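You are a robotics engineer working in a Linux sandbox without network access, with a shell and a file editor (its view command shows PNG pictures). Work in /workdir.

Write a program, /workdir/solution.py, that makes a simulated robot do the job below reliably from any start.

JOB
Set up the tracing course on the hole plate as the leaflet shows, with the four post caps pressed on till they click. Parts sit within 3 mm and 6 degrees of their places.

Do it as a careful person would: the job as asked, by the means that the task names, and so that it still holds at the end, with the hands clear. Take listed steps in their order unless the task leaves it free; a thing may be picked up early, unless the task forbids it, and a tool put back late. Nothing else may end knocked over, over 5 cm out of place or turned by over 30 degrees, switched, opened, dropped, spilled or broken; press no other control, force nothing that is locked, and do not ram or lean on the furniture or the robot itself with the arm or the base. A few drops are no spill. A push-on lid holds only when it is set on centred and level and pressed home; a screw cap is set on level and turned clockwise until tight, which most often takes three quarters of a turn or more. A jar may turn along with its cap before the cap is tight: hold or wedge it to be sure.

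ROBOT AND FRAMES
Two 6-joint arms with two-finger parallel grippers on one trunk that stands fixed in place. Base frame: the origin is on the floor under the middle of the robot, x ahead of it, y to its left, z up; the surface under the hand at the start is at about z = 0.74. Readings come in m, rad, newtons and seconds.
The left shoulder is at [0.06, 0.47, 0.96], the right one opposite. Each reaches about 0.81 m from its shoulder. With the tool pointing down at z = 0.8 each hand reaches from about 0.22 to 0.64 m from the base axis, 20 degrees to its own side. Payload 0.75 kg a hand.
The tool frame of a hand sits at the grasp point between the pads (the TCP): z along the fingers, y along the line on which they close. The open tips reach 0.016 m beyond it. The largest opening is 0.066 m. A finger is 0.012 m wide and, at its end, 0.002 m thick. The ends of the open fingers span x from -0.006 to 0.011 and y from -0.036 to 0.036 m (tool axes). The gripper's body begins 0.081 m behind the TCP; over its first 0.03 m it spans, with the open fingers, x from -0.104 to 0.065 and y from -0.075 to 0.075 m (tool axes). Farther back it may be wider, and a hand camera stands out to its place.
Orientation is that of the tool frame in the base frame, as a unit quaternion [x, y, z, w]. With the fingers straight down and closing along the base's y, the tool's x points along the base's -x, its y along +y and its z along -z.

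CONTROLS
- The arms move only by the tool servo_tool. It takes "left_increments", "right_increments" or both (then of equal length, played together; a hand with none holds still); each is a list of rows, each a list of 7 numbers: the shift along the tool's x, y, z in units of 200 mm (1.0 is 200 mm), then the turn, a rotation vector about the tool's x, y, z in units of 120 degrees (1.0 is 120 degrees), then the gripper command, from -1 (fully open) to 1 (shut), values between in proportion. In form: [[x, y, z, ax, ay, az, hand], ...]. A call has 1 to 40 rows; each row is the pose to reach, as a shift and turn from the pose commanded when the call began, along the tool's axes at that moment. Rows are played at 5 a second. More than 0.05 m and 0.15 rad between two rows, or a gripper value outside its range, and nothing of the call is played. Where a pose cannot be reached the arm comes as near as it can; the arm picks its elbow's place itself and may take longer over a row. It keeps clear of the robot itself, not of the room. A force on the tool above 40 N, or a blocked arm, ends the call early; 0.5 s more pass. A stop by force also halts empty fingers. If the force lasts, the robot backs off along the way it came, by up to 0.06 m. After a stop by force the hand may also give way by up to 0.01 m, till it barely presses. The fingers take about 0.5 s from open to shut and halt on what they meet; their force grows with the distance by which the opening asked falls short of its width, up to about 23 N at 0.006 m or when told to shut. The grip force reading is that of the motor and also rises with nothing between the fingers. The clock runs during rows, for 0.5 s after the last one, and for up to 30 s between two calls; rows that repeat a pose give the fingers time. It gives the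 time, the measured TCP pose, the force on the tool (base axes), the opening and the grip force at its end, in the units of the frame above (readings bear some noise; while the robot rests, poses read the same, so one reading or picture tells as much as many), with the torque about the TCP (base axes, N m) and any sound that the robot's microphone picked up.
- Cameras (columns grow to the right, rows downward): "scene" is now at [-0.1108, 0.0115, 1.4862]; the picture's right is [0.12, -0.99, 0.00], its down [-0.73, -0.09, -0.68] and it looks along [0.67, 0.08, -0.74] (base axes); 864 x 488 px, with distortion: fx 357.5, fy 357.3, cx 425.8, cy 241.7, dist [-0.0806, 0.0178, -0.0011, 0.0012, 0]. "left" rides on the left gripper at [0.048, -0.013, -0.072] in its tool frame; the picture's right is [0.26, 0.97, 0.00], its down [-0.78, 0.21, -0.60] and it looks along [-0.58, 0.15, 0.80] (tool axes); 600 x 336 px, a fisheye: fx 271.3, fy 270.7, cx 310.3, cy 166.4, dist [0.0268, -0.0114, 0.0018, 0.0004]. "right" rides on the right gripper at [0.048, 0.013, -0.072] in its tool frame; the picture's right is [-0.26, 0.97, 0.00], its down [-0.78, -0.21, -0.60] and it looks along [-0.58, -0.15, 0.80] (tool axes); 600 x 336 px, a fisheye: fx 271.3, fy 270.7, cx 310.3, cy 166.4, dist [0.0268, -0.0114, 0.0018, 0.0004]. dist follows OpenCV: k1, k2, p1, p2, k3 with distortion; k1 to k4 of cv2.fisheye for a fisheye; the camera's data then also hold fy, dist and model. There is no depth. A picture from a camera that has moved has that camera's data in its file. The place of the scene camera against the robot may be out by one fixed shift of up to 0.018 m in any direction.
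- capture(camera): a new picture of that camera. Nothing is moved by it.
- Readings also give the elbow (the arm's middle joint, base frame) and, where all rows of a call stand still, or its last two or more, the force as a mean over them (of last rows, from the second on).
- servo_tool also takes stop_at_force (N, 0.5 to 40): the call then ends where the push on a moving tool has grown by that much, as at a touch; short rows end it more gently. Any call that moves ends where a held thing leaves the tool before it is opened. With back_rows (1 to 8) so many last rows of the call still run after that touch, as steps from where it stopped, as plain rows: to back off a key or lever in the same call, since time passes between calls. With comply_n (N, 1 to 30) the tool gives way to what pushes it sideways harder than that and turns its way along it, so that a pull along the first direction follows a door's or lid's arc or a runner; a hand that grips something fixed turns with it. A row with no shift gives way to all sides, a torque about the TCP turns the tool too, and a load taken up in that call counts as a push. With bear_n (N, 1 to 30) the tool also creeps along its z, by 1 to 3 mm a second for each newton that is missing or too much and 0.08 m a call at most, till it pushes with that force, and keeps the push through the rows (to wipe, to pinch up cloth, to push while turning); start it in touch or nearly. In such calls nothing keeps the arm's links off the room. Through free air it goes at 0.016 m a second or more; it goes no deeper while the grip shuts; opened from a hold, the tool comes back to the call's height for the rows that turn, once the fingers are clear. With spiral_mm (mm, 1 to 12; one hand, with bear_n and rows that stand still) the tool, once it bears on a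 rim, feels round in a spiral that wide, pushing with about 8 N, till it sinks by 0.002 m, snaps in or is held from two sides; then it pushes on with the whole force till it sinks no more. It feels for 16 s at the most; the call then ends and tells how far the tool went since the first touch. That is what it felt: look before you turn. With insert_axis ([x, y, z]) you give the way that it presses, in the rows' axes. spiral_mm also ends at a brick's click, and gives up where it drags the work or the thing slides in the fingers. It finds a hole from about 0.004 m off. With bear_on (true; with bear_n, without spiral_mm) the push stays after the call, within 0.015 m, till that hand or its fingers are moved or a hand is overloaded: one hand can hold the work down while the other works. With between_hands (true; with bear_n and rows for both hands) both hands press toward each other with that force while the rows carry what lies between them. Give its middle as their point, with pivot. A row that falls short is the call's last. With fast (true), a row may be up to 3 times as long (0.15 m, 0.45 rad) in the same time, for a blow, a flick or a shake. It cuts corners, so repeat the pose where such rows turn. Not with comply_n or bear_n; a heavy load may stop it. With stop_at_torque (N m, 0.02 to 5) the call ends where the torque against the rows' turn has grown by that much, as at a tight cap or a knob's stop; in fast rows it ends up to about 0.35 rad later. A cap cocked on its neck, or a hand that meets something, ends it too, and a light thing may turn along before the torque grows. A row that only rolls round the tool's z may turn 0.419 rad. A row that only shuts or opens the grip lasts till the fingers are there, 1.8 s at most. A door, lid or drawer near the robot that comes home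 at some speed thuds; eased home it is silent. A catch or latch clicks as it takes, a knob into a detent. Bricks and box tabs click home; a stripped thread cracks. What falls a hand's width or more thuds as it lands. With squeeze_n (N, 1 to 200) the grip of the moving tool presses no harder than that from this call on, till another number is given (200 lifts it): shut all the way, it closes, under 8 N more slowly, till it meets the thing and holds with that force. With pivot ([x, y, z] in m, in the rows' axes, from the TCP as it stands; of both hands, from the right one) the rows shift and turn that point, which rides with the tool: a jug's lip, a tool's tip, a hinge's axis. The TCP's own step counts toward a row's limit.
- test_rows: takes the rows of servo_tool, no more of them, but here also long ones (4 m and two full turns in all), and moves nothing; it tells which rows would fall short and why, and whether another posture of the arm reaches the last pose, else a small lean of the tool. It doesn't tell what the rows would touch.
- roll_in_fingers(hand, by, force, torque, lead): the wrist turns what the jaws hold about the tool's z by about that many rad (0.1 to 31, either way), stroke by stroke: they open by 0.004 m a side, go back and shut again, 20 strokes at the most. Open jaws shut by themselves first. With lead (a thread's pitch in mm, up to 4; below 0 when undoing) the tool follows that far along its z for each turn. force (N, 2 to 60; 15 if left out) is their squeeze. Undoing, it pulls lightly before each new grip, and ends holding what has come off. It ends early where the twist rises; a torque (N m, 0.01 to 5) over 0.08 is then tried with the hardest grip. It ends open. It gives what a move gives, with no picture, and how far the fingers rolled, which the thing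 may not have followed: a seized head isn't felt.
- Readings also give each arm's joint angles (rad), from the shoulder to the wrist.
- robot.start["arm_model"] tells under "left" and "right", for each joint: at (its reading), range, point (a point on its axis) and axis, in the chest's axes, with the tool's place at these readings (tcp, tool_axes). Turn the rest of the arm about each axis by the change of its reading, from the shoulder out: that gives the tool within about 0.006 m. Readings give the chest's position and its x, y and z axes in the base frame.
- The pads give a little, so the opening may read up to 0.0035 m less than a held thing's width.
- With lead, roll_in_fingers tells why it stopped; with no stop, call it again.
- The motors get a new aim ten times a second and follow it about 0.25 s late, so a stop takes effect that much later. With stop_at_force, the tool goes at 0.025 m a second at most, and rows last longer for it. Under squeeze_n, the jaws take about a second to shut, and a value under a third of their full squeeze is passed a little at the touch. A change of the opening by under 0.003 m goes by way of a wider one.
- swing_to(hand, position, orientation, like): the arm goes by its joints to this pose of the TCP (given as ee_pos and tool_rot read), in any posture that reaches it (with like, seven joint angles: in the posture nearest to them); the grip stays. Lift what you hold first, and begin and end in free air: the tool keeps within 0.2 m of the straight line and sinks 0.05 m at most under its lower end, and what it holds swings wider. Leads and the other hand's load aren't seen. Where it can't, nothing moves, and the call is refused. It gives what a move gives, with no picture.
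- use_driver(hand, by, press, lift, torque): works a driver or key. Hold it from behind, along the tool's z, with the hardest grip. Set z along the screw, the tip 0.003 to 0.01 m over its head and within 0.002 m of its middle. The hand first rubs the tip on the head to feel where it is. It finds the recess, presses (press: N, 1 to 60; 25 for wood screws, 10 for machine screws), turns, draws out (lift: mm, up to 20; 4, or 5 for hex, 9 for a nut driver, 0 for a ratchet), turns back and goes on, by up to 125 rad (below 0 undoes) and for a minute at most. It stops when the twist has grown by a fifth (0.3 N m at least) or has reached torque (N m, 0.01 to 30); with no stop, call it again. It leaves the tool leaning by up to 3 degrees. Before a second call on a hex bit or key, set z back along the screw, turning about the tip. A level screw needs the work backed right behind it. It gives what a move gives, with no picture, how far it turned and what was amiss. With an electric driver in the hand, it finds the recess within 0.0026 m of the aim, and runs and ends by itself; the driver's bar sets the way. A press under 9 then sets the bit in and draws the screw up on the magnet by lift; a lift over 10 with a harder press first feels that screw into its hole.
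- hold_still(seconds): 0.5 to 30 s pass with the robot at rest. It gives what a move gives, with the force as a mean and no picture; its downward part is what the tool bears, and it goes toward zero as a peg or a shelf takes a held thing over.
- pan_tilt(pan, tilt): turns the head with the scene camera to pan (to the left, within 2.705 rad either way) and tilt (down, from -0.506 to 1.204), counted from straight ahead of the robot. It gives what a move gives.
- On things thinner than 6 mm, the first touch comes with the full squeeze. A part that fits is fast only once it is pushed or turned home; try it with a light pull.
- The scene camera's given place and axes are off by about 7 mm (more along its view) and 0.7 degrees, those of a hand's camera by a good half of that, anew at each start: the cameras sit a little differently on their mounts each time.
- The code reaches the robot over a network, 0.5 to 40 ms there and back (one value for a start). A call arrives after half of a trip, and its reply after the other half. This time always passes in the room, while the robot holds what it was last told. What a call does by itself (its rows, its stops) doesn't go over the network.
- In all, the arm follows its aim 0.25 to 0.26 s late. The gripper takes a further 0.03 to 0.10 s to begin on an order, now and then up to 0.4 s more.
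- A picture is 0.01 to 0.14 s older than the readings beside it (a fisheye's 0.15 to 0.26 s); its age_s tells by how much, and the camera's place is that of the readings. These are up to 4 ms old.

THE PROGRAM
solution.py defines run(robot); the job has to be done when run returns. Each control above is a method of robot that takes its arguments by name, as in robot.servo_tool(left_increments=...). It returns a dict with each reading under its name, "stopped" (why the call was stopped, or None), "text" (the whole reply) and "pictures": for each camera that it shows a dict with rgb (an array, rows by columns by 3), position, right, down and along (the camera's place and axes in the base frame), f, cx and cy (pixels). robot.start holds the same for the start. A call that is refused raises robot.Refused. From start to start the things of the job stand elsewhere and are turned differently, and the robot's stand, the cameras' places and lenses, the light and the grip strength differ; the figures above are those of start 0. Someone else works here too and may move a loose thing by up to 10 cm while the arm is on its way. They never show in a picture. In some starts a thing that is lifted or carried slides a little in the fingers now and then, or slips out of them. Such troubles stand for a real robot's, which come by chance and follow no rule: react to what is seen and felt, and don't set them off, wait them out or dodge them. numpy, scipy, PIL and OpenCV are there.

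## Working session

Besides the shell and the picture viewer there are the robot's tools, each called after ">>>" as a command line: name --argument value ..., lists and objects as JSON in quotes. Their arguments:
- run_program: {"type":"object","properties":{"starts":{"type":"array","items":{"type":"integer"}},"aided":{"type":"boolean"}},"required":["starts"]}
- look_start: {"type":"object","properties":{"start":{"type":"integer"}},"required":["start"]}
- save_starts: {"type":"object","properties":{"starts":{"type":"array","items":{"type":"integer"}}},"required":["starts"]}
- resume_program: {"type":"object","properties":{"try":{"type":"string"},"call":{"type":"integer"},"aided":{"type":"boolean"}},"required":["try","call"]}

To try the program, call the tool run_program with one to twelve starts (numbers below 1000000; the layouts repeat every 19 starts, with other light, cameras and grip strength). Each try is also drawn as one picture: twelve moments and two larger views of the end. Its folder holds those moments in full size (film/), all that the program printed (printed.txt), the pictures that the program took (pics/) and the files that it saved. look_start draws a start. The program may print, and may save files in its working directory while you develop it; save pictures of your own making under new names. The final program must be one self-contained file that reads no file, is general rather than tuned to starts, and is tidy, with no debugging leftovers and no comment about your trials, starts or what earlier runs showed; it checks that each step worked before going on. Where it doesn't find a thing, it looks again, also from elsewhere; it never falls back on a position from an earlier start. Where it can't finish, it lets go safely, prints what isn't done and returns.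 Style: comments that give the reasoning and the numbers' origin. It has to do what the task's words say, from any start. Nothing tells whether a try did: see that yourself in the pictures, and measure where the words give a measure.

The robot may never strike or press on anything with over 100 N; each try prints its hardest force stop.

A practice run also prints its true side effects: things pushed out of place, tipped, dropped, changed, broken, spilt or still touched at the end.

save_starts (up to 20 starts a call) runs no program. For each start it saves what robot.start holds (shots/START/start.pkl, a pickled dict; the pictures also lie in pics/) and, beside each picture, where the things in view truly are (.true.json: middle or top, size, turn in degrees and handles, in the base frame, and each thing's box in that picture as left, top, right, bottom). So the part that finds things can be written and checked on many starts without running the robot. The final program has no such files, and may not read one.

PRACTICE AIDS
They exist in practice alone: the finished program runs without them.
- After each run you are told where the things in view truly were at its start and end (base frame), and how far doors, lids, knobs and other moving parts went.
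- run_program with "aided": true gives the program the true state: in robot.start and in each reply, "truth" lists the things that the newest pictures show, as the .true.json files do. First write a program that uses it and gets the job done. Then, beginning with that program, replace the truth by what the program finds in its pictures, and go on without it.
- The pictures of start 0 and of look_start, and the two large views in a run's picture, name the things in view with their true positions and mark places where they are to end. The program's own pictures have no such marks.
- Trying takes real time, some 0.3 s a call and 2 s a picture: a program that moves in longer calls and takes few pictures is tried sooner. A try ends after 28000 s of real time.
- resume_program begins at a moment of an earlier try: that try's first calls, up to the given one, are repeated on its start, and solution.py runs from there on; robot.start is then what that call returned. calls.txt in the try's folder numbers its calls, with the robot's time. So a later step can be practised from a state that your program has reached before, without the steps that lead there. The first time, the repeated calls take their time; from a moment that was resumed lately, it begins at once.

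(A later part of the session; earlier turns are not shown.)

```bash
cd /workdir/dev; cat src/00_head.py src/10_geom.py src/20_view.py src/30_plate.py
```

```text
"""Set up the tracing course on the hole plate."""
import copy
import itertools
import re

import cv2
import numpy as np
from scipy.ndimage import gaussian_filter
from scipy.optimize import least_squares
from scipy.spatial import ConvexHull, cKDTree
from scipy.spatial.transform import Rotation

MM = 0.001
DEG = np.pi / 180
UP = np.array([0.0, 0.0, 1.0])
TABLE_Z = 0.74
DECK_Z = 0.762          # top of the hole plate and of both part boards (22 mm thick)


# ---------------------------------------------------------------- geometry

def unit(v):
    v = np.asarray(v, float)
    return v / (np.linalg.norm(v, axis=-1, keepdims=True) + 1e-12)


def rot_y(a):
    c, s = np.cos(a), np.sin(a)
    return np.array([[c, 0, s], [0, 1, 0], [-s, 0, c]])


def rot_z(a):
    c, s = np.cos(a), np.sin(a)
    return np.array([[c, -s, 0], [s, c, 0], [0, 0, 1]])


def rot_vec(v):
    return cv2.Rodrigues(np.asarray(v, float))[0]


def vec_of(rot):
    return Rotation.from_matrix(rot).as_rotvec()


def wrap(a):
    return (a + np.pi) % (2 * np.pi) - np.pi


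def heading(v):
    return np.arctan2(v[1], v[0])


class Pose:
    """A frame: its origin p and its axes, the columns of R."""

    def __init__(self, p=(0, 0, 0), R=None):
        self.p = np.array(p, float)
        self.R = np.eye(3) if R is None else np.array(R, float)

    def __mul__(self, other):
        return Pose(self.p + self.R @ other.p, self.R @ other.R)

    def inv(self):
        return Pose(-self.R.T @ self.p, self.R.T)

    def to_world(self, points):
        return np.asarray(points, float) @ self.R.T + self.p

    def to_local(self, points):
        return (np.asarray(points, float) - self.p) @ self.R

    def shifted(self, by):
        return Pose(self.p + by, self.R)

    def nudged(self, x):
        """Shifted by x[:3] and turned about its own origin by x[3:], both in the parent's axes."""
        return Pose(self.p + x[:3], rot_vec(x[3:]) @ self.R)

    def towards(self, other, share):
        turn = rot_vec(share * vec_of(self.R.T @ other.R))
        return Pose(self.p + share * (other.p - self.p), self.R @ turn)


def tool_axes(yaw, tilt):
    """Fingers down, their ends leaning by tilt towards the heading yaw; the camera trails."""
    return rot_z(yaw) @ rot_y(-tilt) @ np.diag([-1.0, 1.0, -1.0])


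# ---------------------------------------------------------------- kinematics
# Link lengths: robot.start["arm_model"] with all joints turned back to zero. The arms are
# mirror images, so the waist and both rolls count the other way on the left.

SIDES = {'left': -1.0, 'right': 1.0}
UPPER_ARM = np.array([0.0595, 0.0, 0.3])
FOREARM = 0.3
HAND = 0.1998
JOINT_LOW = np.array([-3.054, -1.815, 0.035, -3.054, -1.832, -3.054])
JOINT_HIGH = np.array([3.054, 1.2217, 3.106, 3.054, 2.199, 3.054])


def shoulder(side):
    return np.array([0.06, -0.47 * SIDES[side], 0.96])


def joint_frames(side, q):
    """Elbow, wrist, the six joint axes and the tool's pose."""
    s = SIDES[side]
    waist = rot_z(s * q[0])
    upper = waist @ rot_y(q[1])
    fore = upper @ rot_y(q[2])
    rolled = fore @ rot_z(s * q[3])
    tool = rolled @ rot_y(q[4]) @ rot_z(s * q[5])
    elbow = shoulder(side) + upper @ UPPER_ARM
    wrist = elbow + FOREARM * fore[:, 2]
    axes = np.array([s * UP, waist[:, 1], waist[:, 1], s * fore[:, 2], rolled[:, 1], s * tool[:, 2]])
    return elbow, wrist, axes, Pose(wrist + HAND * tool[:, 2], tool)


def forward(side, q):
    return joint_frames(side, q)[3]


def jacobian(side, q, point=None):
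    """Shift of a point on the tool (the TCP by default) and turn of the tool, per joint."""
    elbow, wrist, axes, tool = joint_frames(side, q)
    pivots = np.array([shoulder(side), shoulder(side), elbow, wrist, wrist, wrist])
    return np.vstack([np.cross(axes, (tool.p if point is None else point) - pivots).T, axes.T])


def inverse(side, pose):
    """Joint angles with the elbow up and the wrist bent forward; None beyond the arm's length."""
    s = SIDES[side]
    wrist = pose.p - HAND * pose.R[:, 2] - shoulder(side)
    upper, crank = np.linalg.norm(UPPER_ARM), np.arctan2(UPPER_ARM[0], UPPER_ARM[2])
    cos_bend = (wrist @ wrist - upper ** 2 - FOREARM ** 2) / (2 * upper * FOREARM)
    if abs(cos_bend) > 1:
        return None
    bend = np.arccos(cos_bend)
    waist = heading(wrist)
    lift = (np.arctan2(np.hypot(wrist[0], wrist[1]), wrist[2]) - crank
            - np.arctan2(FOREARM * np.sin(bend), upper + FOREARM * np.cos(bend)))
    w = (rot_z(waist) @ rot_y(lift + bend + crank)).T @ pose.R
    return np.array([s * waist, lift, bend + crank, s * np.arctan2(w[1, 2], w[0, 2]),
                     np.arccos(np.clip(w[2, 2], -1, 1)), s * np.arctan2(w[2, 1], -w[2, 0])])
# ---------------------------------------------------------------- pictures

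# log(red / green) and log(blue / green) of each material under white light, then their tolerances.
COLOURS = {'red': (1.1, -0.08, 0.5, 0.25), 'green': (-0.85, -0.53, 0.5, 0.3), 'blue': (-0.48, 0.62, 0.3, 0.35),
           'orange': (0.52, -1.25, 0.18, 0.55), 'brass': (0.25, -0.95, 0.15, 0.48), 'wood': (0.18, -0.3, 0.11, 0.15),
           'steel': (0.03, -0.04, 0.11, 0.17), 'polished steel': (0.075, -0.12, 0.12, 0.2), 'black': (0, 0, 0.2, 0.25)}


def white_of(picture):
    """A camera's colour cast: the table, plate and walls that fill its picture are grey."""
    pixels = np.asarray(picture['rgb'], np.float32)[::3, ::3].reshape(-1, 3)
    top = pixels.max(axis=1)
    greys = pixels[(np.ptp(pixels, axis=1) < 0.25 * top) & (top > 80) & (top < 240)]
    return np.median(greys / greys[:, 1:2], axis=0) if len(greys) else np.ones(3, np.float32)


def given_camera(picture):
    axes = np.stack([picture['right'], picture['down'], picture['along']], axis=1)
    return Pose(picture['position'], Rotation.from_matrix(axes).as_matrix())


class View:
    """A picture with its lens and our best knowledge of where it was taken from."""

    def __init__(self, picture, pose, white=1.0):
        self.rgb = np.asarray(picture['rgb'], np.float32) / white
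        self.colours = {}                                   # the last one worked out
        self.pose = pose
        self.fisheye = picture['model'] == 'fisheye'
        self.dist = np.array(picture['dist'], float)
        self.focal = np.array([picture['f'], picture['fy']], float)
        self.centre = np.array([picture['cx'], picture['cy']], float)
        self.grey = self.rgb.mean(axis=2)
        smooth = cv2.GaussianBlur(self.rgb, (0, 0), 0.6)
        level = 32 * (cv2.GaussianBlur(self.grey, (0, 0), 5)[..., None] + 25)
        self.slope_x, self.slope_y = (cv2.Scharr(smooth, -1, *order) / level for order in ((1, 0), (0, 1)))
        self.free = np.ones(self.grey.shape, np.uint8)      # pixels that show the room
        if self.fisheye:
            # The lens's image circle ends about 300 px from the middle of the picture.
            rows, cols = np.indices(self.grey.shape)
            self.free[np.hypot(cols - cols.mean(), rows - rows.mean()) > 288] = 0

    def project(self, points, pose=None):
        x, y, z = np.moveaxis((pose or self.pose).to_local(points), -1, 0)
        k = self.dist
        if self.fisheye:
            r = np.hypot(x, y) + 1e-12
            t = np.arctan2(r, z)
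            t2 = np.minimum(t * t, 2.5)
            scale = t * (1 + t2 * (k[0] + t2 * (k[1] + t2 * (k[2] + t2 * k[3])))) / r
            a, b = x * scale, y * scale
        else:
            x, y = x / np.maximum(z, 1e-3), y / np.maximum(z, 1e-3)
            r2 = x * x + y * y
            scale = 1 + r2 * (k[0] + r2 * (k[1] + r2 * k[4]))
            a = x * scale + 2 * k[2] * x * y + k[3] * (r2 + 2 * x * x)
            b = y * scale + k[2] * (r2 + 2 * y * y) + 2 * k[3] * x * y
        return np.stack([a, b], axis=-1) * self.focal + self.centre

    def rays(self, pixels):
        pixels = np.asarray(pixels, float).reshape(-1, 1, 2)
        lens = np.array([[self.focal[0], 0, self.centre[0]], [0, self.focal[1], self.centre[1]], [0, 0, 1]])
        undistort = cv2.fisheye.undistortPoints if self.fisheye else cv2.undistortPoints
        flat = undistort(pixels, lens, self.dist).reshape(-1, 2)
        return unit(np.c_[flat, np.ones(len(flat))]) @ self.pose.R.T

    def on_level(self, pixels, z):
        """Where the pixels' rays meet the level plane at height z."""
        rays = self.rays(pixels)
        return self.pose.p + rays * ((z - self.pose.p[2]) / np.minimum(rays[:, 2], -1e-3))[:, None]

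    def shows(self, pixels):
        return sample(self.free, pixels, cv2.INTER_NEAREST) > 0

    def colour(self, name):
        """How much (0 to 1) each pixel looks like this material."""
        if name not in self.colours:
            red, green, blue = cv2.split(np.log(cv2.GaussianBlur(self.rgb, (0, 0), 0.6) + 8))
            u, v, u_range, v_range = COLOURS[name]
            like = 1 / (1 + (((red - green - u) / u_range) ** 2 + ((blue - green - v) / v_range) ** 2) ** 2)
            if name == 'black':     # black parts have a third of the table's brightness, steel in shadow 0.6
                like /= 1 + (self.grey / (0.52 * np.median(self.grey[self.free > 0]) + 1)) ** 8
            self.colours.clear()
            self.colours[name] = like.astype(np.float32)
        return self.colours[name]

    def patches(self, name):
        """Like colour, but steel counts only where it stands out from the greys around it."""
        if 'steel' not in name:
            return self.colour(name)
        around = cv2.medianBlur(np.uint8(np.clip(self.rgb, 0, 255)), 61)
        change = np.abs(np.log((cv2.GaussianBlur(self.rgb, (0, 0), 1) + 8) / (around + np.float32(8)))).max(axis=2)
        return cv2.dilate(np.clip(change / 0.2, 0, 1), disc(1)) * self.colour(name)


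def sample(image, pixels, mode=cv2.INTER_LINEAR):
    """The image's values at pixels of any shape [..., 2]; zero outside it."""
    shape = pixels.shape[:-1]
    flat = np.clip(pixels.reshape(-1, 2), -1e4, 1e4).astype(np.float32)
    count = len(flat)
    flat = np.pad(flat, ((0, -count % 512 if count else 512), (0, 0))).reshape(-1, 512, 2)
    values = cv2.remap(image, flat, None, mode)
    return values.reshape(-1, *image.shape[2:])[:count].reshape(*shape, *image.shape[2:])


def level_grid(x_range, y_range, z, step):
    x, y = np.meshgrid(np.arange(*x_range, step), np.arange(*y_range, step), indexing='ij')
    return np.stack([x, y, np.full_like(x, z)], axis=-1)


def disc(radius):
    return cv2.getStructuringElement(cv2.MORPH_ELLIPSE, (2 * radius + 1, 2 * radius + 1))


# ---------------------------------------------------------------- the hole plate
# Plate frame: origin in the middle of its top, x from column A to F, y from row 1 to 4.
# The holes are 40 mm apart and the orange name bar lies along row 1.

HOLES = {column + row: np.array([(i - 2.5) * 0.04, (j - 1.5) * 0.04, 0.0])
         for i, column in enumerate('ABCDEF') for j, row in enumerate('1234')}
HOLE_POINTS = np.array(list(HOLES.values()))
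NAME_BAR = level_grid((-0.05, 0.051), (-0.084, -0.073), 5 * MM, 5 * MM).reshape(-1, 3)


def spot_darkness(grey, radius):
    """How much darker (0 to 1) each pixel is than its surroundings, for spots under that radius."""
    around = cv2.morphologyEx(grey, cv2.MORPH_CLOSE, disc(radius))
    return (around - grey) / (around + 10)


def find_plate(view):
    """The plate in a picture of the whole bench, by its pattern of holes; None if not seen."""
    step = 2 * MM
    grid = level_grid((0.15, 0.85), (-0.45, 0.45), DECK_Z, step)
    dark = spot_darkness(sample(view.grey, view.project(grid)), 5)
    spots = np.clip(cv2.GaussianBlur(dark, (0, 0), 1.5) - cv2.GaussianBlur(dark, (0, 0), 5), -0.1, 0.1)
    best = (-np.inf, None, None)
    for yaw in np.arange(0, 180, 2) * DEG:
        pattern = np.zeros((141, 141), np.float32)
        cells = np.round((HOLE_POINTS @ rot_z(yaw).T)[:, :2] / step).astype(int) + 70
        pattern[cells[:, 0], cells[:, 1]] = 1 / len(cells)
        score = cv2.filter2D(spots, -1, pattern, borderType=cv2.BORDER_CONSTANT)
        at = np.unravel_index(score.argmax(), score.shape)
        if score[at] > best[0]:
            best = (score[at], grid[at], yaw)
    if best[0] < 0.035:
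        return None
    return Pose(best[1], rot_z(best[2]))


def right_way_round(views, plate):
    """The holes look the same from both sides; the name bar tells which row is the first."""
    plates = [plate * Pose(R=rot_z(turn)) for turn in (0, np.pi)]
    orange = [sum(sample(view.colour('orange'), view.project(way.to_world(NAME_BAR))).sum() for view in views)
              for way in plates]
    return plates[int(np.argmax(orange))]


def dark_spots(view):
    """Middles of the small round dark patches: candidates for holes."""
    grey = cv2.GaussianBlur(view.grey, (0, 0), 0.7)
    mask = (spot_darkness(grey, 18 if view.fisheye else 4) > 0.28) & (view.free > 0)
    _, _, stats, middles = cv2.connectedComponentsWithStats(mask.astype(np.uint8))
    area, box = stats[:, 4], stats[:, 2] * stats[:, 3]
    return middles[(area > 3) & (area < 1200) & (area > 0.5 * box)]


def camera_from_points(view, start, points, pixels, shift=0.03, turn=0.1):
    """The camera's pose that puts the points on the pixels, kept near start where they leave it open."""
    spread = np.repeat([shift, turn], 3)

    def residuals(x):
        return np.r_[(view.project(points, start.nudged(x * spread)) - pixels).ravel() / 0.3, x]

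    return start.nudged(least_squares(residuals, np.zeros(6), loss='soft_l1', max_nfev=25).x * spread)


def hole_middles(view, camera, plate):
    """Indices of the holes that show as whole rings near their expected places, and their pixels."""
    angles = np.linspace(0, 2 * np.pi, 24, endpoint=False)
    spokes = np.c_[np.cos(angles), np.sin(angles), 0 * angles]
    radii = np.linspace(2 * MM, 8 * MM, 31)
    circle = np.c_[spokes[:, :2], np.ones(len(spokes))]
    pixels = view.project(plate.to_world(HOLE_POINTS[:, None, None] + spokes[:, None] * radii[:, None]), camera)
    greys = sample(view.grey, pixels, cv2.INTER_CUBIC)
    found, middles = [], []
    for k in np.nonzero(view.shows(pixels).all(axis=(1, 2)))[0]:
        rise = np.maximum(np.diff(greys[k], axis=1), 0) ** 2
        edge = rise @ ((radii[1:] + radii[:-1]) / 2) / (rise.sum(axis=1) + 1e-9)
        fit = np.linalg.lstsq(circle, edge, rcond=None)[0]
        is_dark = np.mean(greys[k][:, :5]) < 0.8 * np.percentile(greys[k][:, -3:], 20)
        if is_dark and np.std(circle @ fit - edge) < 0.35 * MM and abs(fit[2] - 4.6 * MM) < 0.8 * MM:
            found.append(k)
            middles.append(HOLE_POINTS[k] + [fit[0], fit[1], 0])
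    return np.array(found, int), view.project(plate.to_world(np.reshape(middles, (-1, 3))), camera)


def match_holes(view, plate, reach):
    """The plate's holes in a picture, if they lie within reach of where they are expected.

    Returns their indices, their pixels and the camera's pose that they imply, or None.
    """
    spots = dark_spots(view)
    if len(spots) < 4:
        return None
    holes = plate.to_world(HOLE_POINTS)
    flat = view.on_level(spots, DECK_Z)
    shifts = (flat[:, None] - holes[None]).reshape(-1, 3)
    shifts = shifts[np.linalg.norm(shifts, axis=1) < reach]
    # Every pairing of a spot with a hole proposes a shift; the best supported ones are tried out.
    votes = np.exp(-np.sum((shifts[:, None] - shifts[None]) ** 2, axis=2) / (5 * MM) ** 2).sum(axis=1)
    best, tried = None, []
    for shift in shifts[np.argsort(-votes)]:
        if len(tried) == 6:
            break
        if any(np.linalg.norm(shift - other) < 15 * MM for other in tried):
            continue
        tried.append(shift)
        camera = view.pose.shifted(-shift)
        for limit in (8 * MM, 8 * MM, 4 * MM, 2 * MM):
            gaps = np.linalg.norm(view.project(holes, camera)[:, None] - spots[None], axis=2)
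            near = gaps.min(axis=1) < limit * view.focal[0] / np.linalg.norm(holes - camera.p, axis=1) + 0.5
            if near.sum() < 4:
                break
            camera = camera_from_points(view, camera, holes[near], spots[gaps.argmin(axis=1)][near])
        else:
            if best is None or near.sum() > best[0]:
                best = (near.sum(), camera)
    if best is None:
        return None
    camera = best[1]
    # The pattern repeats, so it may have been matched a row or column off: count the spots on it.
    cells = plate.to_local(camera.to_world(view.pose.to_local(flat)))[:, :2] / 0.04 + [2.5, 1.5]
    cells = np.round(cells[np.abs(cells - np.round(cells)).max(axis=1) < 0.08])
    steps = sorted(np.ndindex(5, 5), key=lambda step: np.abs(np.subtract(step, 2)).sum())
    counts = [np.all((cells + step - 2 >= 0) & (cells + step - 2 <= [5, 3]), axis=1).sum() for step in steps]
    if max(counts) > counts[0] + 1:
        camera = camera.shifted(plate.R[:, :2] @ np.subtract(steps[int(np.argmax(counts))], 2) * 0.04)
    for _ in range(2):
        found, pixels = hole_middles(view, camera, plate)
        if len(found) < 4:
            return None
        camera = camera_from_points(view, view.pose, holes[found], pixels)
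    good = np.linalg.norm(view.project(holes[found], camera) - pixels, axis=1) < 0.8
    return (found[good], pixels[good], camera) if good.sum() >= 4 else None


def plate_through(view, plate, holes, pixels, shift, turn):
    """The plate, lying level, that has these holes on these pixels; shift and turn say how far it may be from plate."""
    model = plate.to_world(HOLE_POINTS[holes])
    gaps = (view.on_level(pixels, DECK_Z) - model)[:, :2]
    middle = model.mean(axis=0)
    swirl = np.cross(UP, model - middle)[:, :2]
    noise = (0.3 * MM) ** 2
    angle = np.sum(swirl * gaps) / (np.sum(swirl ** 2) + noise / turn ** 2)
    move = np.r_[gaps.sum(axis=0) / (len(gaps) + noise / shift ** 2), 0]
    return Pose(middle + move, rot_z(angle)) * Pose(-middle) * plate


def plate_in(view, plate, reach):
    """The plate where a hand's picture shows it; None if it is not within reach of plate.

    Two holes just where they are expected are proof enough; else at least four must be matched.
    """
    found, pixels = hole_middles(view, view.pose, plate)
    for _ in range(2):
        if len(found) >= 2:
            seen = plate_through(view, plate, found, pixels, 3 * MM, 1 * DEG)
            found, pixels = hole_middles(view, view.pose, seen)
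    if len(found) >= 2:
        seen = plate_through(view, plate, found, pixels, 3 * MM, 1 * DEG)
        if np.median(np.linalg.norm(view.on_level(pixels, DECK_Z) - seen.to_world(HOLE_POINTS[found]), axis=1)) < 0.8 * MM:
            return seen
    match = match_holes(view, plate, reach)
    if match is None:
        return None
    for _ in range(2):
        plate = plate_through(view, plate, match[0], match[1], reach, 10 * DEG)
    return plate


def plate_close_up(view, plate):
    """The plate as this very picture has it, and the holes that show; play in the gears allows a little."""
    camera = view.pose
    for _ in range(2):
        found, pixels = hole_middles(view, camera, plate)
        if len(found):
            camera = camera_from_points(view, view.pose, plate.to_world(HOLE_POINTS[found]), pixels, 1.2 * MM, 0.2 * DEG)
    return view.pose * camera.inv() * plate, found
```

```bash
cd /workdir/dev; cat src/35_shapes.py src/40_arm.py src/45_calib.py
```

```text
# ---------------------------------------------------------------- shapes

class Shape:
    """A solid made of convex pieces, each given by its corners."""

    def __init__(self, pieces):
        self.pieces = pieces
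        self.hulls = [ConvexHull(piece) for piece in pieces]
        faces = [np.unique(hull.equations.round(6), axis=0) for hull in self.hulls]
        self.faces = np.concatenate(faces)
        self.first_faces = np.cumsum([0] + [len(some) for some in faces[:-1]])

    def skin(self, spacing):
        """Points about this far apart along all edges."""
        points = [np.concatenate(self.pieces)]
        for hull in self.hulls:
            ends = hull.points[np.concatenate([hull.simplices[:, pair] for pair in ([0, 1], [1, 2], [0, 2])])]
            shares = np.linspace(0, 1, int(2 * np.ptp(hull.points, axis=0).max() / spacing) + 2)[:, None, None]
            points.append((ends[:, 0] * (1 - shares) + ends[:, 1] * shares).reshape(-1, 3))
        points = np.concatenate(points)
        return points[np.unique(np.round(points / spacing), axis=0, return_index=True)[1]]

    def distance(self, points):
        """A lower bound of each point's distance from the solid; negative inside."""
        heights = points @ self.faces[:, :3].T + self.faces[:, 3]
        return np.maximum.reduceat(heights, self.first_faces, axis=1).min(axis=1)

    def hides(self, points, eye):
        """Whether the solid stands between each point and the eye."""
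        here = points @ self.faces[:, :3].T + self.faces[:, 3] + 0.08 * MM
        rise = (eye - points) @ self.faces[:, :3].T + 1e-12
        enters = np.maximum.reduceat(np.where(rise < 0, -here / rise, 0), self.first_faces, axis=1)
        leaves = np.minimum.reduceat(np.where(rise > 0, -here / rise, 1), self.first_faces, axis=1)
        return (np.maximum(enters, 0) < leaves).any(axis=1)


def lathe(*profiles, count=24):
    """Convex pieces of a round part, each from a profile of (radius, height) pairs in mm."""
    angles = np.linspace(0, 2 * np.pi, count, endpoint=False)
    return [np.concatenate([np.c_[r * np.cos(angles), r * np.sin(angles), np.full(count, z)] for r, z in profile]) * MM
            for profile in profiles]


def ball_profile(radius, height, count=9):
    return [(radius * np.sin(a), height - radius * np.cos(a)) for a in np.linspace(0.2, np.pi - 0.2, count)]


def slab(length, width, bottom, top, corner):
    """A box with rounded upright edges, in mm."""
    rim = [(sx * (length / 2 - corner + corner * np.cos(a)), sy * (width / 2 - corner + corner * np.sin(a)))
           for sx in (-1, 1) for sy in (-1, 1) for a in np.linspace(0, np.pi / 2, 4)]
    return np.array([(x, y, z) for x, y in rim for z in (bottom, top)]) * MM


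def sections(*levels):
    """The corners of a convex piece given by rectangles (x range, y range, z) in mm."""
    return np.array([(a, b, z) for x, y, z in levels for a in x for b in y]) * MM


# The hand in the tool's frame, from pictures that the other hand took of it.
FINGER = [sections(((0.3, 7.7), (0, 1.5), 15.4), ((-15, 14.5), (2.8, 19.5), -22)),
          sections(((-15, 18), (3, 25), -21), ((-19, 23), (3.5, 32), -29), ((-27, 28), (5, 31), -52),
                   ((-19, 19), (7, 30), -75))]
HAND_BODY = [sections(((-24, 24), (-78, 78), -73), ((-24, 24), (-78, 78), -102)),                   # rail
             sections(((20, 60), (-26, 26), -66), ((20, 65), (-26, 26), -94)),                      # camera
             sections(((-104, -85), (-27, 27), -91), ((-111, -36), (-27, 27), -114), ((-95, -36), (-27, 27), -137)),
             sections(((-40, 30), (-28, 28), -86), ((-40, 30), (-28, 28), -230))]                   # wrist
HAND_CORNERS = np.concatenate(HAND_BODY)
PAD = np.array([3.5, 0, 9.5]) * MM      # middle of the pads


def inward(tool):
    """The shift that takes the hand's body out of the room kept free round the trunk, and off any side wall.

    The bench may stand in a corner, so a hand goes only 0.2 m farther out than its shoulder.
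    """
    x, y, z = tool.to_world(HAND_CORNERS).T
    ahead = 0.178 - np.min(x + 2 * np.maximum(z - 0.97, 0))
    return np.array([max(ahead, 0), max(-0.67 - y.min(), 0) + min(0.67 - y.max(), 0), 0])


def within_reach(side, pose):
    """The pose, moved as far as it takes to stay in the room and to keep the elbow a little bent."""
    pose = pose.shifted(inward(pose))
    wrist = pose.p - HAND * pose.R[:, 2] - shoulder(side)
    beyond = np.hypot(*wrist[:2]) - np.sqrt(max(0.602 ** 2 - wrist[2] ** 2, 0))
    return pose.shifted(-max(beyond, 0) * unit(wrist * [1, 1, 0]))


def fingers(gap):
    return [(piece + [0, gap / 2, 0]) * [1, sign, 1] for piece in FINGER for sign in (-1, 1)]


def paint(view, pieces, pose):
    """The pixels that these convex pieces cover."""
    mask = np.zeros(view.grey.shape, np.uint8)
    for piece in pieces:
        corners = pose.to_world(piece)
        if view.pose.to_local(corners)[:, 2].max() > 0:
            hull = cv2.convexHull(np.clip(view.project(corners), -2000, 2000).astype(np.float32))
            cv2.fillConvexPoly(mask, np.round(hull * 16).astype(np.int32), 1, shift=4)
    return mask


def outline(view, shape, pose, spacing=3.0):
    """Points (part frame) some pixels apart along a shape's visible edges, their pixels and outward normals."""
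    eye = pose.to_local(view.pose.p)
    points, tangents = [], []
    for piece in shape.pieces:
        along = unit(piece.mean(axis=0) - eye)
        across = unit(np.cross(along, [0.3, 0.5, 0.81]))
        ahead = (piece - eye) @ np.c_[across, np.cross(along, across), along]
        flat = (ahead[:, :2] / np.maximum(ahead[:, 2:], 1e-3) * view.focal[0]).astype(np.float32)
        ring = cv2.convexHull(flat, returnPoints=False).ravel()
        ring = np.r_[ring, ring[0]]
        marks = np.r_[0, np.cumsum(np.linalg.norm(np.diff(flat[ring], axis=0), axis=1))]
        at = np.arange(spacing / 2, min(marks[-1], 3000), spacing)
        edge = np.searchsorted(marks, at) - 1
        share = ((at - marks[edge]) / (marks[edge + 1] - marks[edge]))[:, None]
        first, second = piece[ring[edge]], piece[ring[edge + 1]]
        points.append(first * (1 - share) + second * share)
        tangents.append(unit(second - first))
    points, tangents = np.concatenate(points), np.concatenate(tangents)
    visible = ~shape.hides(points, eye)
    points, tangents = points[visible], tangents[visible]
    pixels = view.project(pose.to_world(points))
    run = unit(view.project(pose.to_world(points + 0.1 * MM * tangents)) - pixels)
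    return points, pixels, np.c_[run[:, 1], -run[:, 0]]
# ---------------------------------------------------------------- one arm

OPEN = 0.066
COMPLIANCE = np.array([0.36, 0.27, 0.1, 0.5, 0.5, 0.5]) * DEG       # of each joint, per N m


class Mishap(Exception):
    """Something is not as it was believed to be; the bench has to be looked over again."""


def gravity_load(side, q):
    """Torque of the arm's own weight on each joint (N m), for links of about 0.8 kg."""
    elbow, wrist, axes, tool = joint_frames(side, q)
    base = shoulder(side)
    weights = np.array([0.7 * elbow + 0.3 * base, 0.55 * wrist + 0.45 * elbow, (wrist + tool.p) / 2])
    force = -9.81 * np.outer([0.8, 0.75, 0.85], UP)
    return np.array([axes[j] @ np.cross(weights[first:] - pivot, force[first:]).sum(axis=0) for j, (first, pivot)
                     in enumerate([(0, base), (0, base), (1, elbow), (2, wrist), (2, wrist), (2, wrist)])])


class Calibration:
    """What lies between an arm's motor readings and the true place of its tool and camera."""

    # Joint zeros (the tool is 2 to 6 degrees from its reading), the camera's shift and turn on
    # its mount (4 mm, 0.4 degrees), and the give of shoulder, elbow and wrist per N m of load.
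    SPREAD = np.r_[np.array([1.5, 1.0, 1.0, 3, 3, 3]) * DEG, [4 * MM] * 3, [0.4 * DEG] * 3,
                   np.array([0.05, 0.15, 0.3]) * DEG]

    def __init__(self, side, x=None):
        self.side = side
        self.x = np.zeros(len(self.SPREAD)) if x is None else x
        s = SIDES[side]
        axes = np.array([[-0.26 * s, 0.97, 0], [-0.78, -0.21 * s, -0.6], [-0.58, -0.15 * s, 0.8]]).T
        self.mount = Pose([0.048, 0.013 * s, -0.072], Rotation.from_matrix(axes).as_matrix()).nudged(self.x[6:12])

    def bend(self, load):
        """True minus read joint angles."""
        give = self.x[[12, 12, 13, 14, 14, 14]]
        return self.x[:6] + give * (load - [0, 8.0, 3.5, 0, 0, 0])

    def tool(self, q, load=None):
        return forward(self.side, q + self.bend(gravity_load(self.side, q) if load is None else load))

    def motors(self, pose):
        """The readings at which the tool truly has this pose, or None."""
        q = inverse(self.side, pose)
        return None if q is None else q - self.bend(gravity_load(self.side, q))


class Arm:
    """One arm, moved in true poses. It keeps track of the pose last commanded, to which rows refer."""

    def __init__(self, robot, side):
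        self.robot, self.side = robot, side
        self.cal = Calibration(side)
        self.opening = OPEN                 # the opening last asked for
        self.way = np.zeros(6)              # the direction in which each joint was last driven
        self.stray = np.zeros(6)            # what each joint is expected to lag beyond the usual
        self.yaw_slack = 2 * DEG            # how well fine steps have to keep the tool's heading
        self.load = np.zeros((0, 3))        # points on what the hand holds, in the tool's frame
        self.parked = False
        self.clicked = False                # a click was heard since this was last cleared
        self.white = None
        self.take(robot.start)
        self.commanded = self.read_pose()

    def read_pose(self):
        return Pose(self.reply[self.side + '_ee_pos'],
                    Rotation.from_quat(self.reply[self.side + '_tool_rot']).as_matrix())

    def take(self, reply):
        """Notes a reply. Joint angles come in steps of 1 mrad, so the finer TCP reading refines them."""
        self.reply = reply
        self.clicked |= bool(re.search('heard:.*(snap|click)', reply['text']))
        q = np.delete(reply[self.side + '_joint angles'], 2)
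        read, model = self.read_pose(), forward(self.side, q)
        weight = 1 / np.repeat([0.12 * MM, 0.0008], 3)
        system = np.vstack([jacobian(self.side, q) * weight[:, None], np.eye(6) / 0.0005])
        gap = np.r_[read.p - model.p, vec_of(read.R @ model.R.T)] * weight
        self.q = q + np.linalg.lstsq(system, np.r_[gap, np.zeros(6)], rcond=None)[0]

    @property
    def tool(self):
        return self.cal.tool(self.q)

    @property
    def gap(self):
        return self.reply[self.side + '_opening']

    def lag(self, q, way):
        """Reading minus command of joints that are driven in the direction way (0: left at rest).

        The joints sag and have friction, both growing with their load. The figures were measured
        by stepping each joint to and fro; a nearly straight elbow shows less friction.
        """
        load = gravity_load(self.side, q)
        sag = np.array([0, 0.15 * load[1], 0.17 * load[2], 0.28 * load[3], 0.03 + 0.3 * load[4], 0])
        bent = np.clip((q[2] - 0.5) / 0.8, 0.2, 1)
        friction = np.array([0.25, 0.095 * load[1], 0.12 * load[2] * bent, 0.1, 0.1, 0.35])
        return (sag - way * friction) * DEG

    def extra_lag(self):
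        return self.q - inverse(self.side, self.commanded) - self.lag(self.q, self.way)

    def drive(self, poses, opening=None):
        """Plays commanded poses as rows. A stop, a lost load or a row that falls short raises Mishap."""
        self.opening = self.opening if opening is None else opening
        grip = float(np.clip(1 - 2 * self.opening / OPEN, -1, 1))
        for first in range(0, len(poses), 40):
            steps = [self.commanded.inv() * pose for pose in poses[first:first + 40]]
            rows = [[*map(float, step.p / 0.2), *map(float, vec_of(step.R) / (120 * DEG)), grip] for step in steps]
            self.take(self.robot.servo_tool(**{self.side + '_increments': rows}))
            self.commanded = poses[first:first + 40][-1]
            if self.reply['stopped']:
                self.commanded = self.read_pose()
                raise Mishap(f"the {self.side} arm was stopped: {self.reply['stopped']}")
            if 'out of reach' in self.reply['text']:
                self.commanded = forward(self.side, self.q - self.lag(self.q, self.way))
                raise Mishap(f'the {self.side} arm fell short')

    def command(self, joints, opening=None):
        """Commands these joint angles one after the other, in rows within the robot's limits."""
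        poses, last = [], self.commanded
        for q in joints:
            pose = forward(self.side, np.clip(q, JOINT_LOW + 0.002, JOINT_HIGH - 0.002))
            step = last.inv() * pose
            count = int(max(np.linalg.norm(step.p) / 0.048, np.linalg.norm(vec_of(step.R)) / 0.145)) + 1
            poses += [last.towards(pose, (k + 1) / count) for k in range(count)]
            last = pose
        self.drive(poses, opening)

    def follow(self, joints, opening=None):
        """Drives through these motor angles, each command led by the lag its joint will have."""
        commands, at = [], self.q
        for q in joints:
            self.way = np.where(np.abs(q - at) > 0.04 * DEG, np.sign(q - at), 0)
            at = np.where(self.way != 0, q, at)
            commands.append(q - self.lag(q, self.way))
        self.command(commands, opening)

    def motors(self, pose):
        q = self.cal.motors(within_reach(self.side, pose))
        if q is None:
            raise Mishap(f'a pose is beyond the {self.side} arm')
        return q

    def line(self, goal, step=0.03):
        """Moves the tool straight to a true pose; it arrives within a few millimetres."""
        start = self.tool
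        count = int(max(np.linalg.norm(goal.p - start.p) / step,
                        np.linalg.norm(vec_of(start.R.T @ goal.R)) / 0.1)) + 1
        self.follow([self.motors(start.towards(goal, (k + 1) / count)) for k in range(count)])

    def miss(self, goal, point):
        """The shift of a point of the tool, and the turn, that are still wanting to a goal (base axes)."""
        tool = self.tool
        return np.r_[goal.to_world(point) - tool.to_world(point), vec_of(goal.R @ tool.R.T)]

    def bearing(self):
        """The force (N) with which a tool that is being let down bears, by how the shoulder is held back."""
        return (self.extra_lag() - self.stray)[1] / (COMPLIANCE[1] * jacobian(self.side, self.q)[2, 1])

    def nudge(self, goal, point, drop, force=0.0, stir=0.0):
        """One fine step: a point of the tool goes down by drop and sideways to its place at the goal.

        Waist and elbow stick and slip by millimetres, so they are left to rest on their friction.
        The shoulder gives the height and only ever goes down, so its friction stays the same. The
        wrist has almost none and does the steering, at a third of a degree of tilt per millimetre.
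        force is what the tool bears already; the wrist gives way under it. With stir, the wrist
        circles the point that far on the way, which shakes a hole's rim off the tip of a stem.
        """
        care = np.array([0.2 * MM, 0.2 * MM, 0.5 * MM, 1.5 * DEG, 1.5 * DEG, self.yaw_slack])
        slopes = jacobian(self.side, self.q + self.cal.x[:6], self.tool.to_world(point))
        miss = self.miss(goal, point)
        step = np.zeros(6)
        miss[2] = -drop
        if drop > 0:
            step[1] = max(np.linalg.lstsq(slopes[:, [1, 3, 4, 5]] / care[:, None], miss / care, rcond=None)[0][0], 0)
        rest = [0, 1, 3, 4, 5]
        left = miss - slopes[:, 1] * step[1] * (force < 2)
        step[3:] = np.linalg.lstsq(slopes[rest, 3:] / care[rest, None], left[rest] / care[rest], rcond=None)[0]
        was = self.lag(self.q, self.way)
        self.way = np.where(np.abs(step) > 0.04 * DEG, np.sign(step), 0)
        self.way[1] = 1 if drop > 0 else 0.3
        lag = self.lag(self.q, self.way)
        command = inverse(self.side, self.commanded) + step - (lag - was)
        command[3:] = (self.q + step - lag - self.stray - COMPLIANCE * slopes[2] * force)[3:]
        share = np.linspace(0, 1, 25 if stir else 2)[1:, None]
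        rows = command - step * (1 - share)
        # Three turns of 1.6 s, slow enough for motors that are 0.25 s late. Where the fingers lean,
        # a swing that way would also go up and down, so it is cut short.
        turns = np.exp(6j * np.pi * share) * stir * np.minimum(6 * np.minimum(share, 1 - share), 1)
        axes = self.tool.R
        circle = turns.real * axes[:, 1] + turns.imag * axes[:, 0] / (1 + 5 * abs(axes[2, 0]))
        rows[:, 3:] += circle[:, :2] @ np.linalg.pinv(slopes[[0, 1, 5], 3:])[:, :2].T
        self.command(rows)

    def settle(self, goal, point, slack):
        """Brings a point of the tool, in free air, to within slack of its place at the goal, from above.

        Every call lands about a millimetre off, and 0.6 of that error recurs in the next one.
        """
        for _ in range(3):
            miss = self.miss(goal, point)
            if np.hypot(*miss[:2]) > 3 * MM or not -12 * MM < miss[2] < 2 * slack or np.linalg.norm(miss[3:]) > 2.5 * DEG:
                if miss[2] > -11 * MM:
                    self.line(goal.shifted(13 * MM * UP), 0.01)
                self.line(goal.shifted(6 * MM * UP), 0.01)
            for _ in range(6):
                self.stray = 0.6 * self.extra_lag()
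                miss = self.miss(goal, point)
                if miss[2] > 2 * slack:
                    break
                low_enough = miss[2] > -1.2 * slack
                if low_enough and np.hypot(*miss[:2]) < slack and abs(miss[5]) < 1.3 * self.yaw_slack:
                    return
                self.nudge(goal, point, 0 if low_enough else max(-miss[2] - 1 * MM, 0.8 * MM))

    def lower(self, goal, point, force, step, stir=0.0):
        """Lets the tool down in steps till it is at the goal, a click is heard or it stands with this force."""
        bearing = 0.0
        for _ in range(30):
            left = -self.miss(goal, point)[2]
            if left < 0.5 * MM or self.clicked:
                break
            self.nudge(goal, point, step if bearing > 2 else min(left, step), max(bearing, 0), stir * (bearing > 2.5))
            self.stray[3:] *= 0.6
            bearing = self.bearing()
            if bearing > force and left + self.miss(goal, point)[2] < 1.2 * MM or bearing > force + 6:
                break

    def relax(self):
        """Takes the strain off all joints, so that the hand does not jump when the fingers open."""
        self.way[:] = 0
        self.command([self.q - self.lag(self.q, self.way) - self.stray * [0, 1, 0, 1, 1, 0]])

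    def lowest(self, tool):
        return tool.to_world(np.r_[hand_skin(self.gap), self.load])[:, 2].min()

    def raised(self, tool, height):
        """The pose, lifted till hand and load are above that height."""
        return tool.shifted(max(0.0, height - self.lowest(tool)) * UP)

    def backed_off(self, tool, height):
        """The pose, drawn back along the fingers till hand and load are above that height."""
        return tool.shifted(max(0.0, height - self.lowest(tool)) * tool.R[:, 2] / tool.R[2, 2])

    def travel(self, goal, height, opening=None):
        """Rises to that height and goes by the joints to the goal, or as near above it as that allows."""
        self.parked = False
        if self.lowest(self.tool) < height - 8 * MM:
            self.line(self.raised(self.tool, height), 0.02)
        start, end = self.q, self.motors(self.raised(goal, height))
        count = int(np.max(np.abs(end - start) / [0.06, 0.06, 0.08, 0.12, 0.12, 0.12])) + 1
        joints = [start + (end - start) * (k + 1) / count for k in range(count)]
        for q in joints:
            while self.lowest(forward(self.side, q + self.cal.x[:6])) < height - 5 * MM:
                q[1] -= 0.005
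        self.follow(joints, opening)

    def swing(self, goal):
        """A move by the robot's own planner; it also pins the commanded pose down anew."""
        q = self.motors(goal)
        self.way = np.sign(q - self.q)
        q = q - self.lag(q, self.way)
        pose = forward(self.side, q)
        self.take(self.robot.swing_to(hand=self.side, position=pose.p.tolist(), like=np.insert(q, 2, 0).tolist(),
                                      orientation=Rotation.from_matrix(pose.R).as_quat().tolist()))
        self.commanded = self.read_pose() if self.reply['stopped'] else pose

    def park(self, height):
        """Out of the other arm's way and of the head camera's view."""
        if not self.parked:
            home = Pose([0.33, -0.48 * SIDES[self.side], 1.03], tool_axes(0, 0))
            if self.tool.p[2] < 0.95:
                self.travel(home.shifted(-0.02 * UP), height)
            self.swing(home)
            self.parked = True

    def set_opening(self, opening):
        self.drive([self.commanded], opening)

    def look(self):
        """A picture from the hand, fingers masked out. It is up to 0.26 s old, so the arm rests first."""
        self.take(self.robot.hold_still(seconds=0.5))
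        picture = self.robot.capture(camera=self.side)['pictures'][self.side]
        if self.white is None:
            self.white = white_of(picture)
        view = View(picture, self.tool * self.cal.mount, self.white)
        view.free[cv2.dilate(paint(view, fingers(self.gap), self.tool), disc(4)) > 0] = 0
        return view
# ---------------------------------------------------------------- calibration on the plate

def calibrate(arms, plate, sightings):
    """Fits both arms' calibrations and the plate's place to all holes seen; returns the plate.

    A sighting is (side, motor angles, camera pose in the plate's frame). Play in the gears leaves about
    0.1 degrees per joint unexplained, so each picture counts as one camera pose that good.
    """
    size = len(Calibration.SPREAD)
    sides = list(arms)
    loads = [gravity_load(side, q) for side, q, _ in sightings]
    error = np.repeat([0.45 * MM, 0.12 * DEG], 3)

    def unpack(x):
        cals = {side: Calibration(side, x[k * size:(k + 1) * size] * Calibration.SPREAD)
                for k, side in enumerate(sides)}
        return cals, plate.nudged(np.r_[x[-3:-1] * 0.05, 0, 0, 0, x[-1] * 0.1])

    def residuals(x):
        cals, moved = unpack(x)
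        parts = [x]
        for (side, q, camera), load in zip(sightings, loads):
            model, seen = cals[side].tool(q, load) * cals[side].mount, moved * camera
            parts.append(np.r_[model.p - seen.p, cv2.Rodrigues(model.R @ seen.R.T)[0].ravel()] / error)
        return np.concatenate(parts)

    start = np.r_[np.concatenate([arms[side].cal.x / Calibration.SPREAD for side in sides]), 0, 0, 0]
    cals, plate = unpack(least_squares(residuals, start, loss='soft_l1', f_scale=2.5, max_nfev=15).x)
    for side in sides:
        arms[side].cal = cals[side]
    return plate
```

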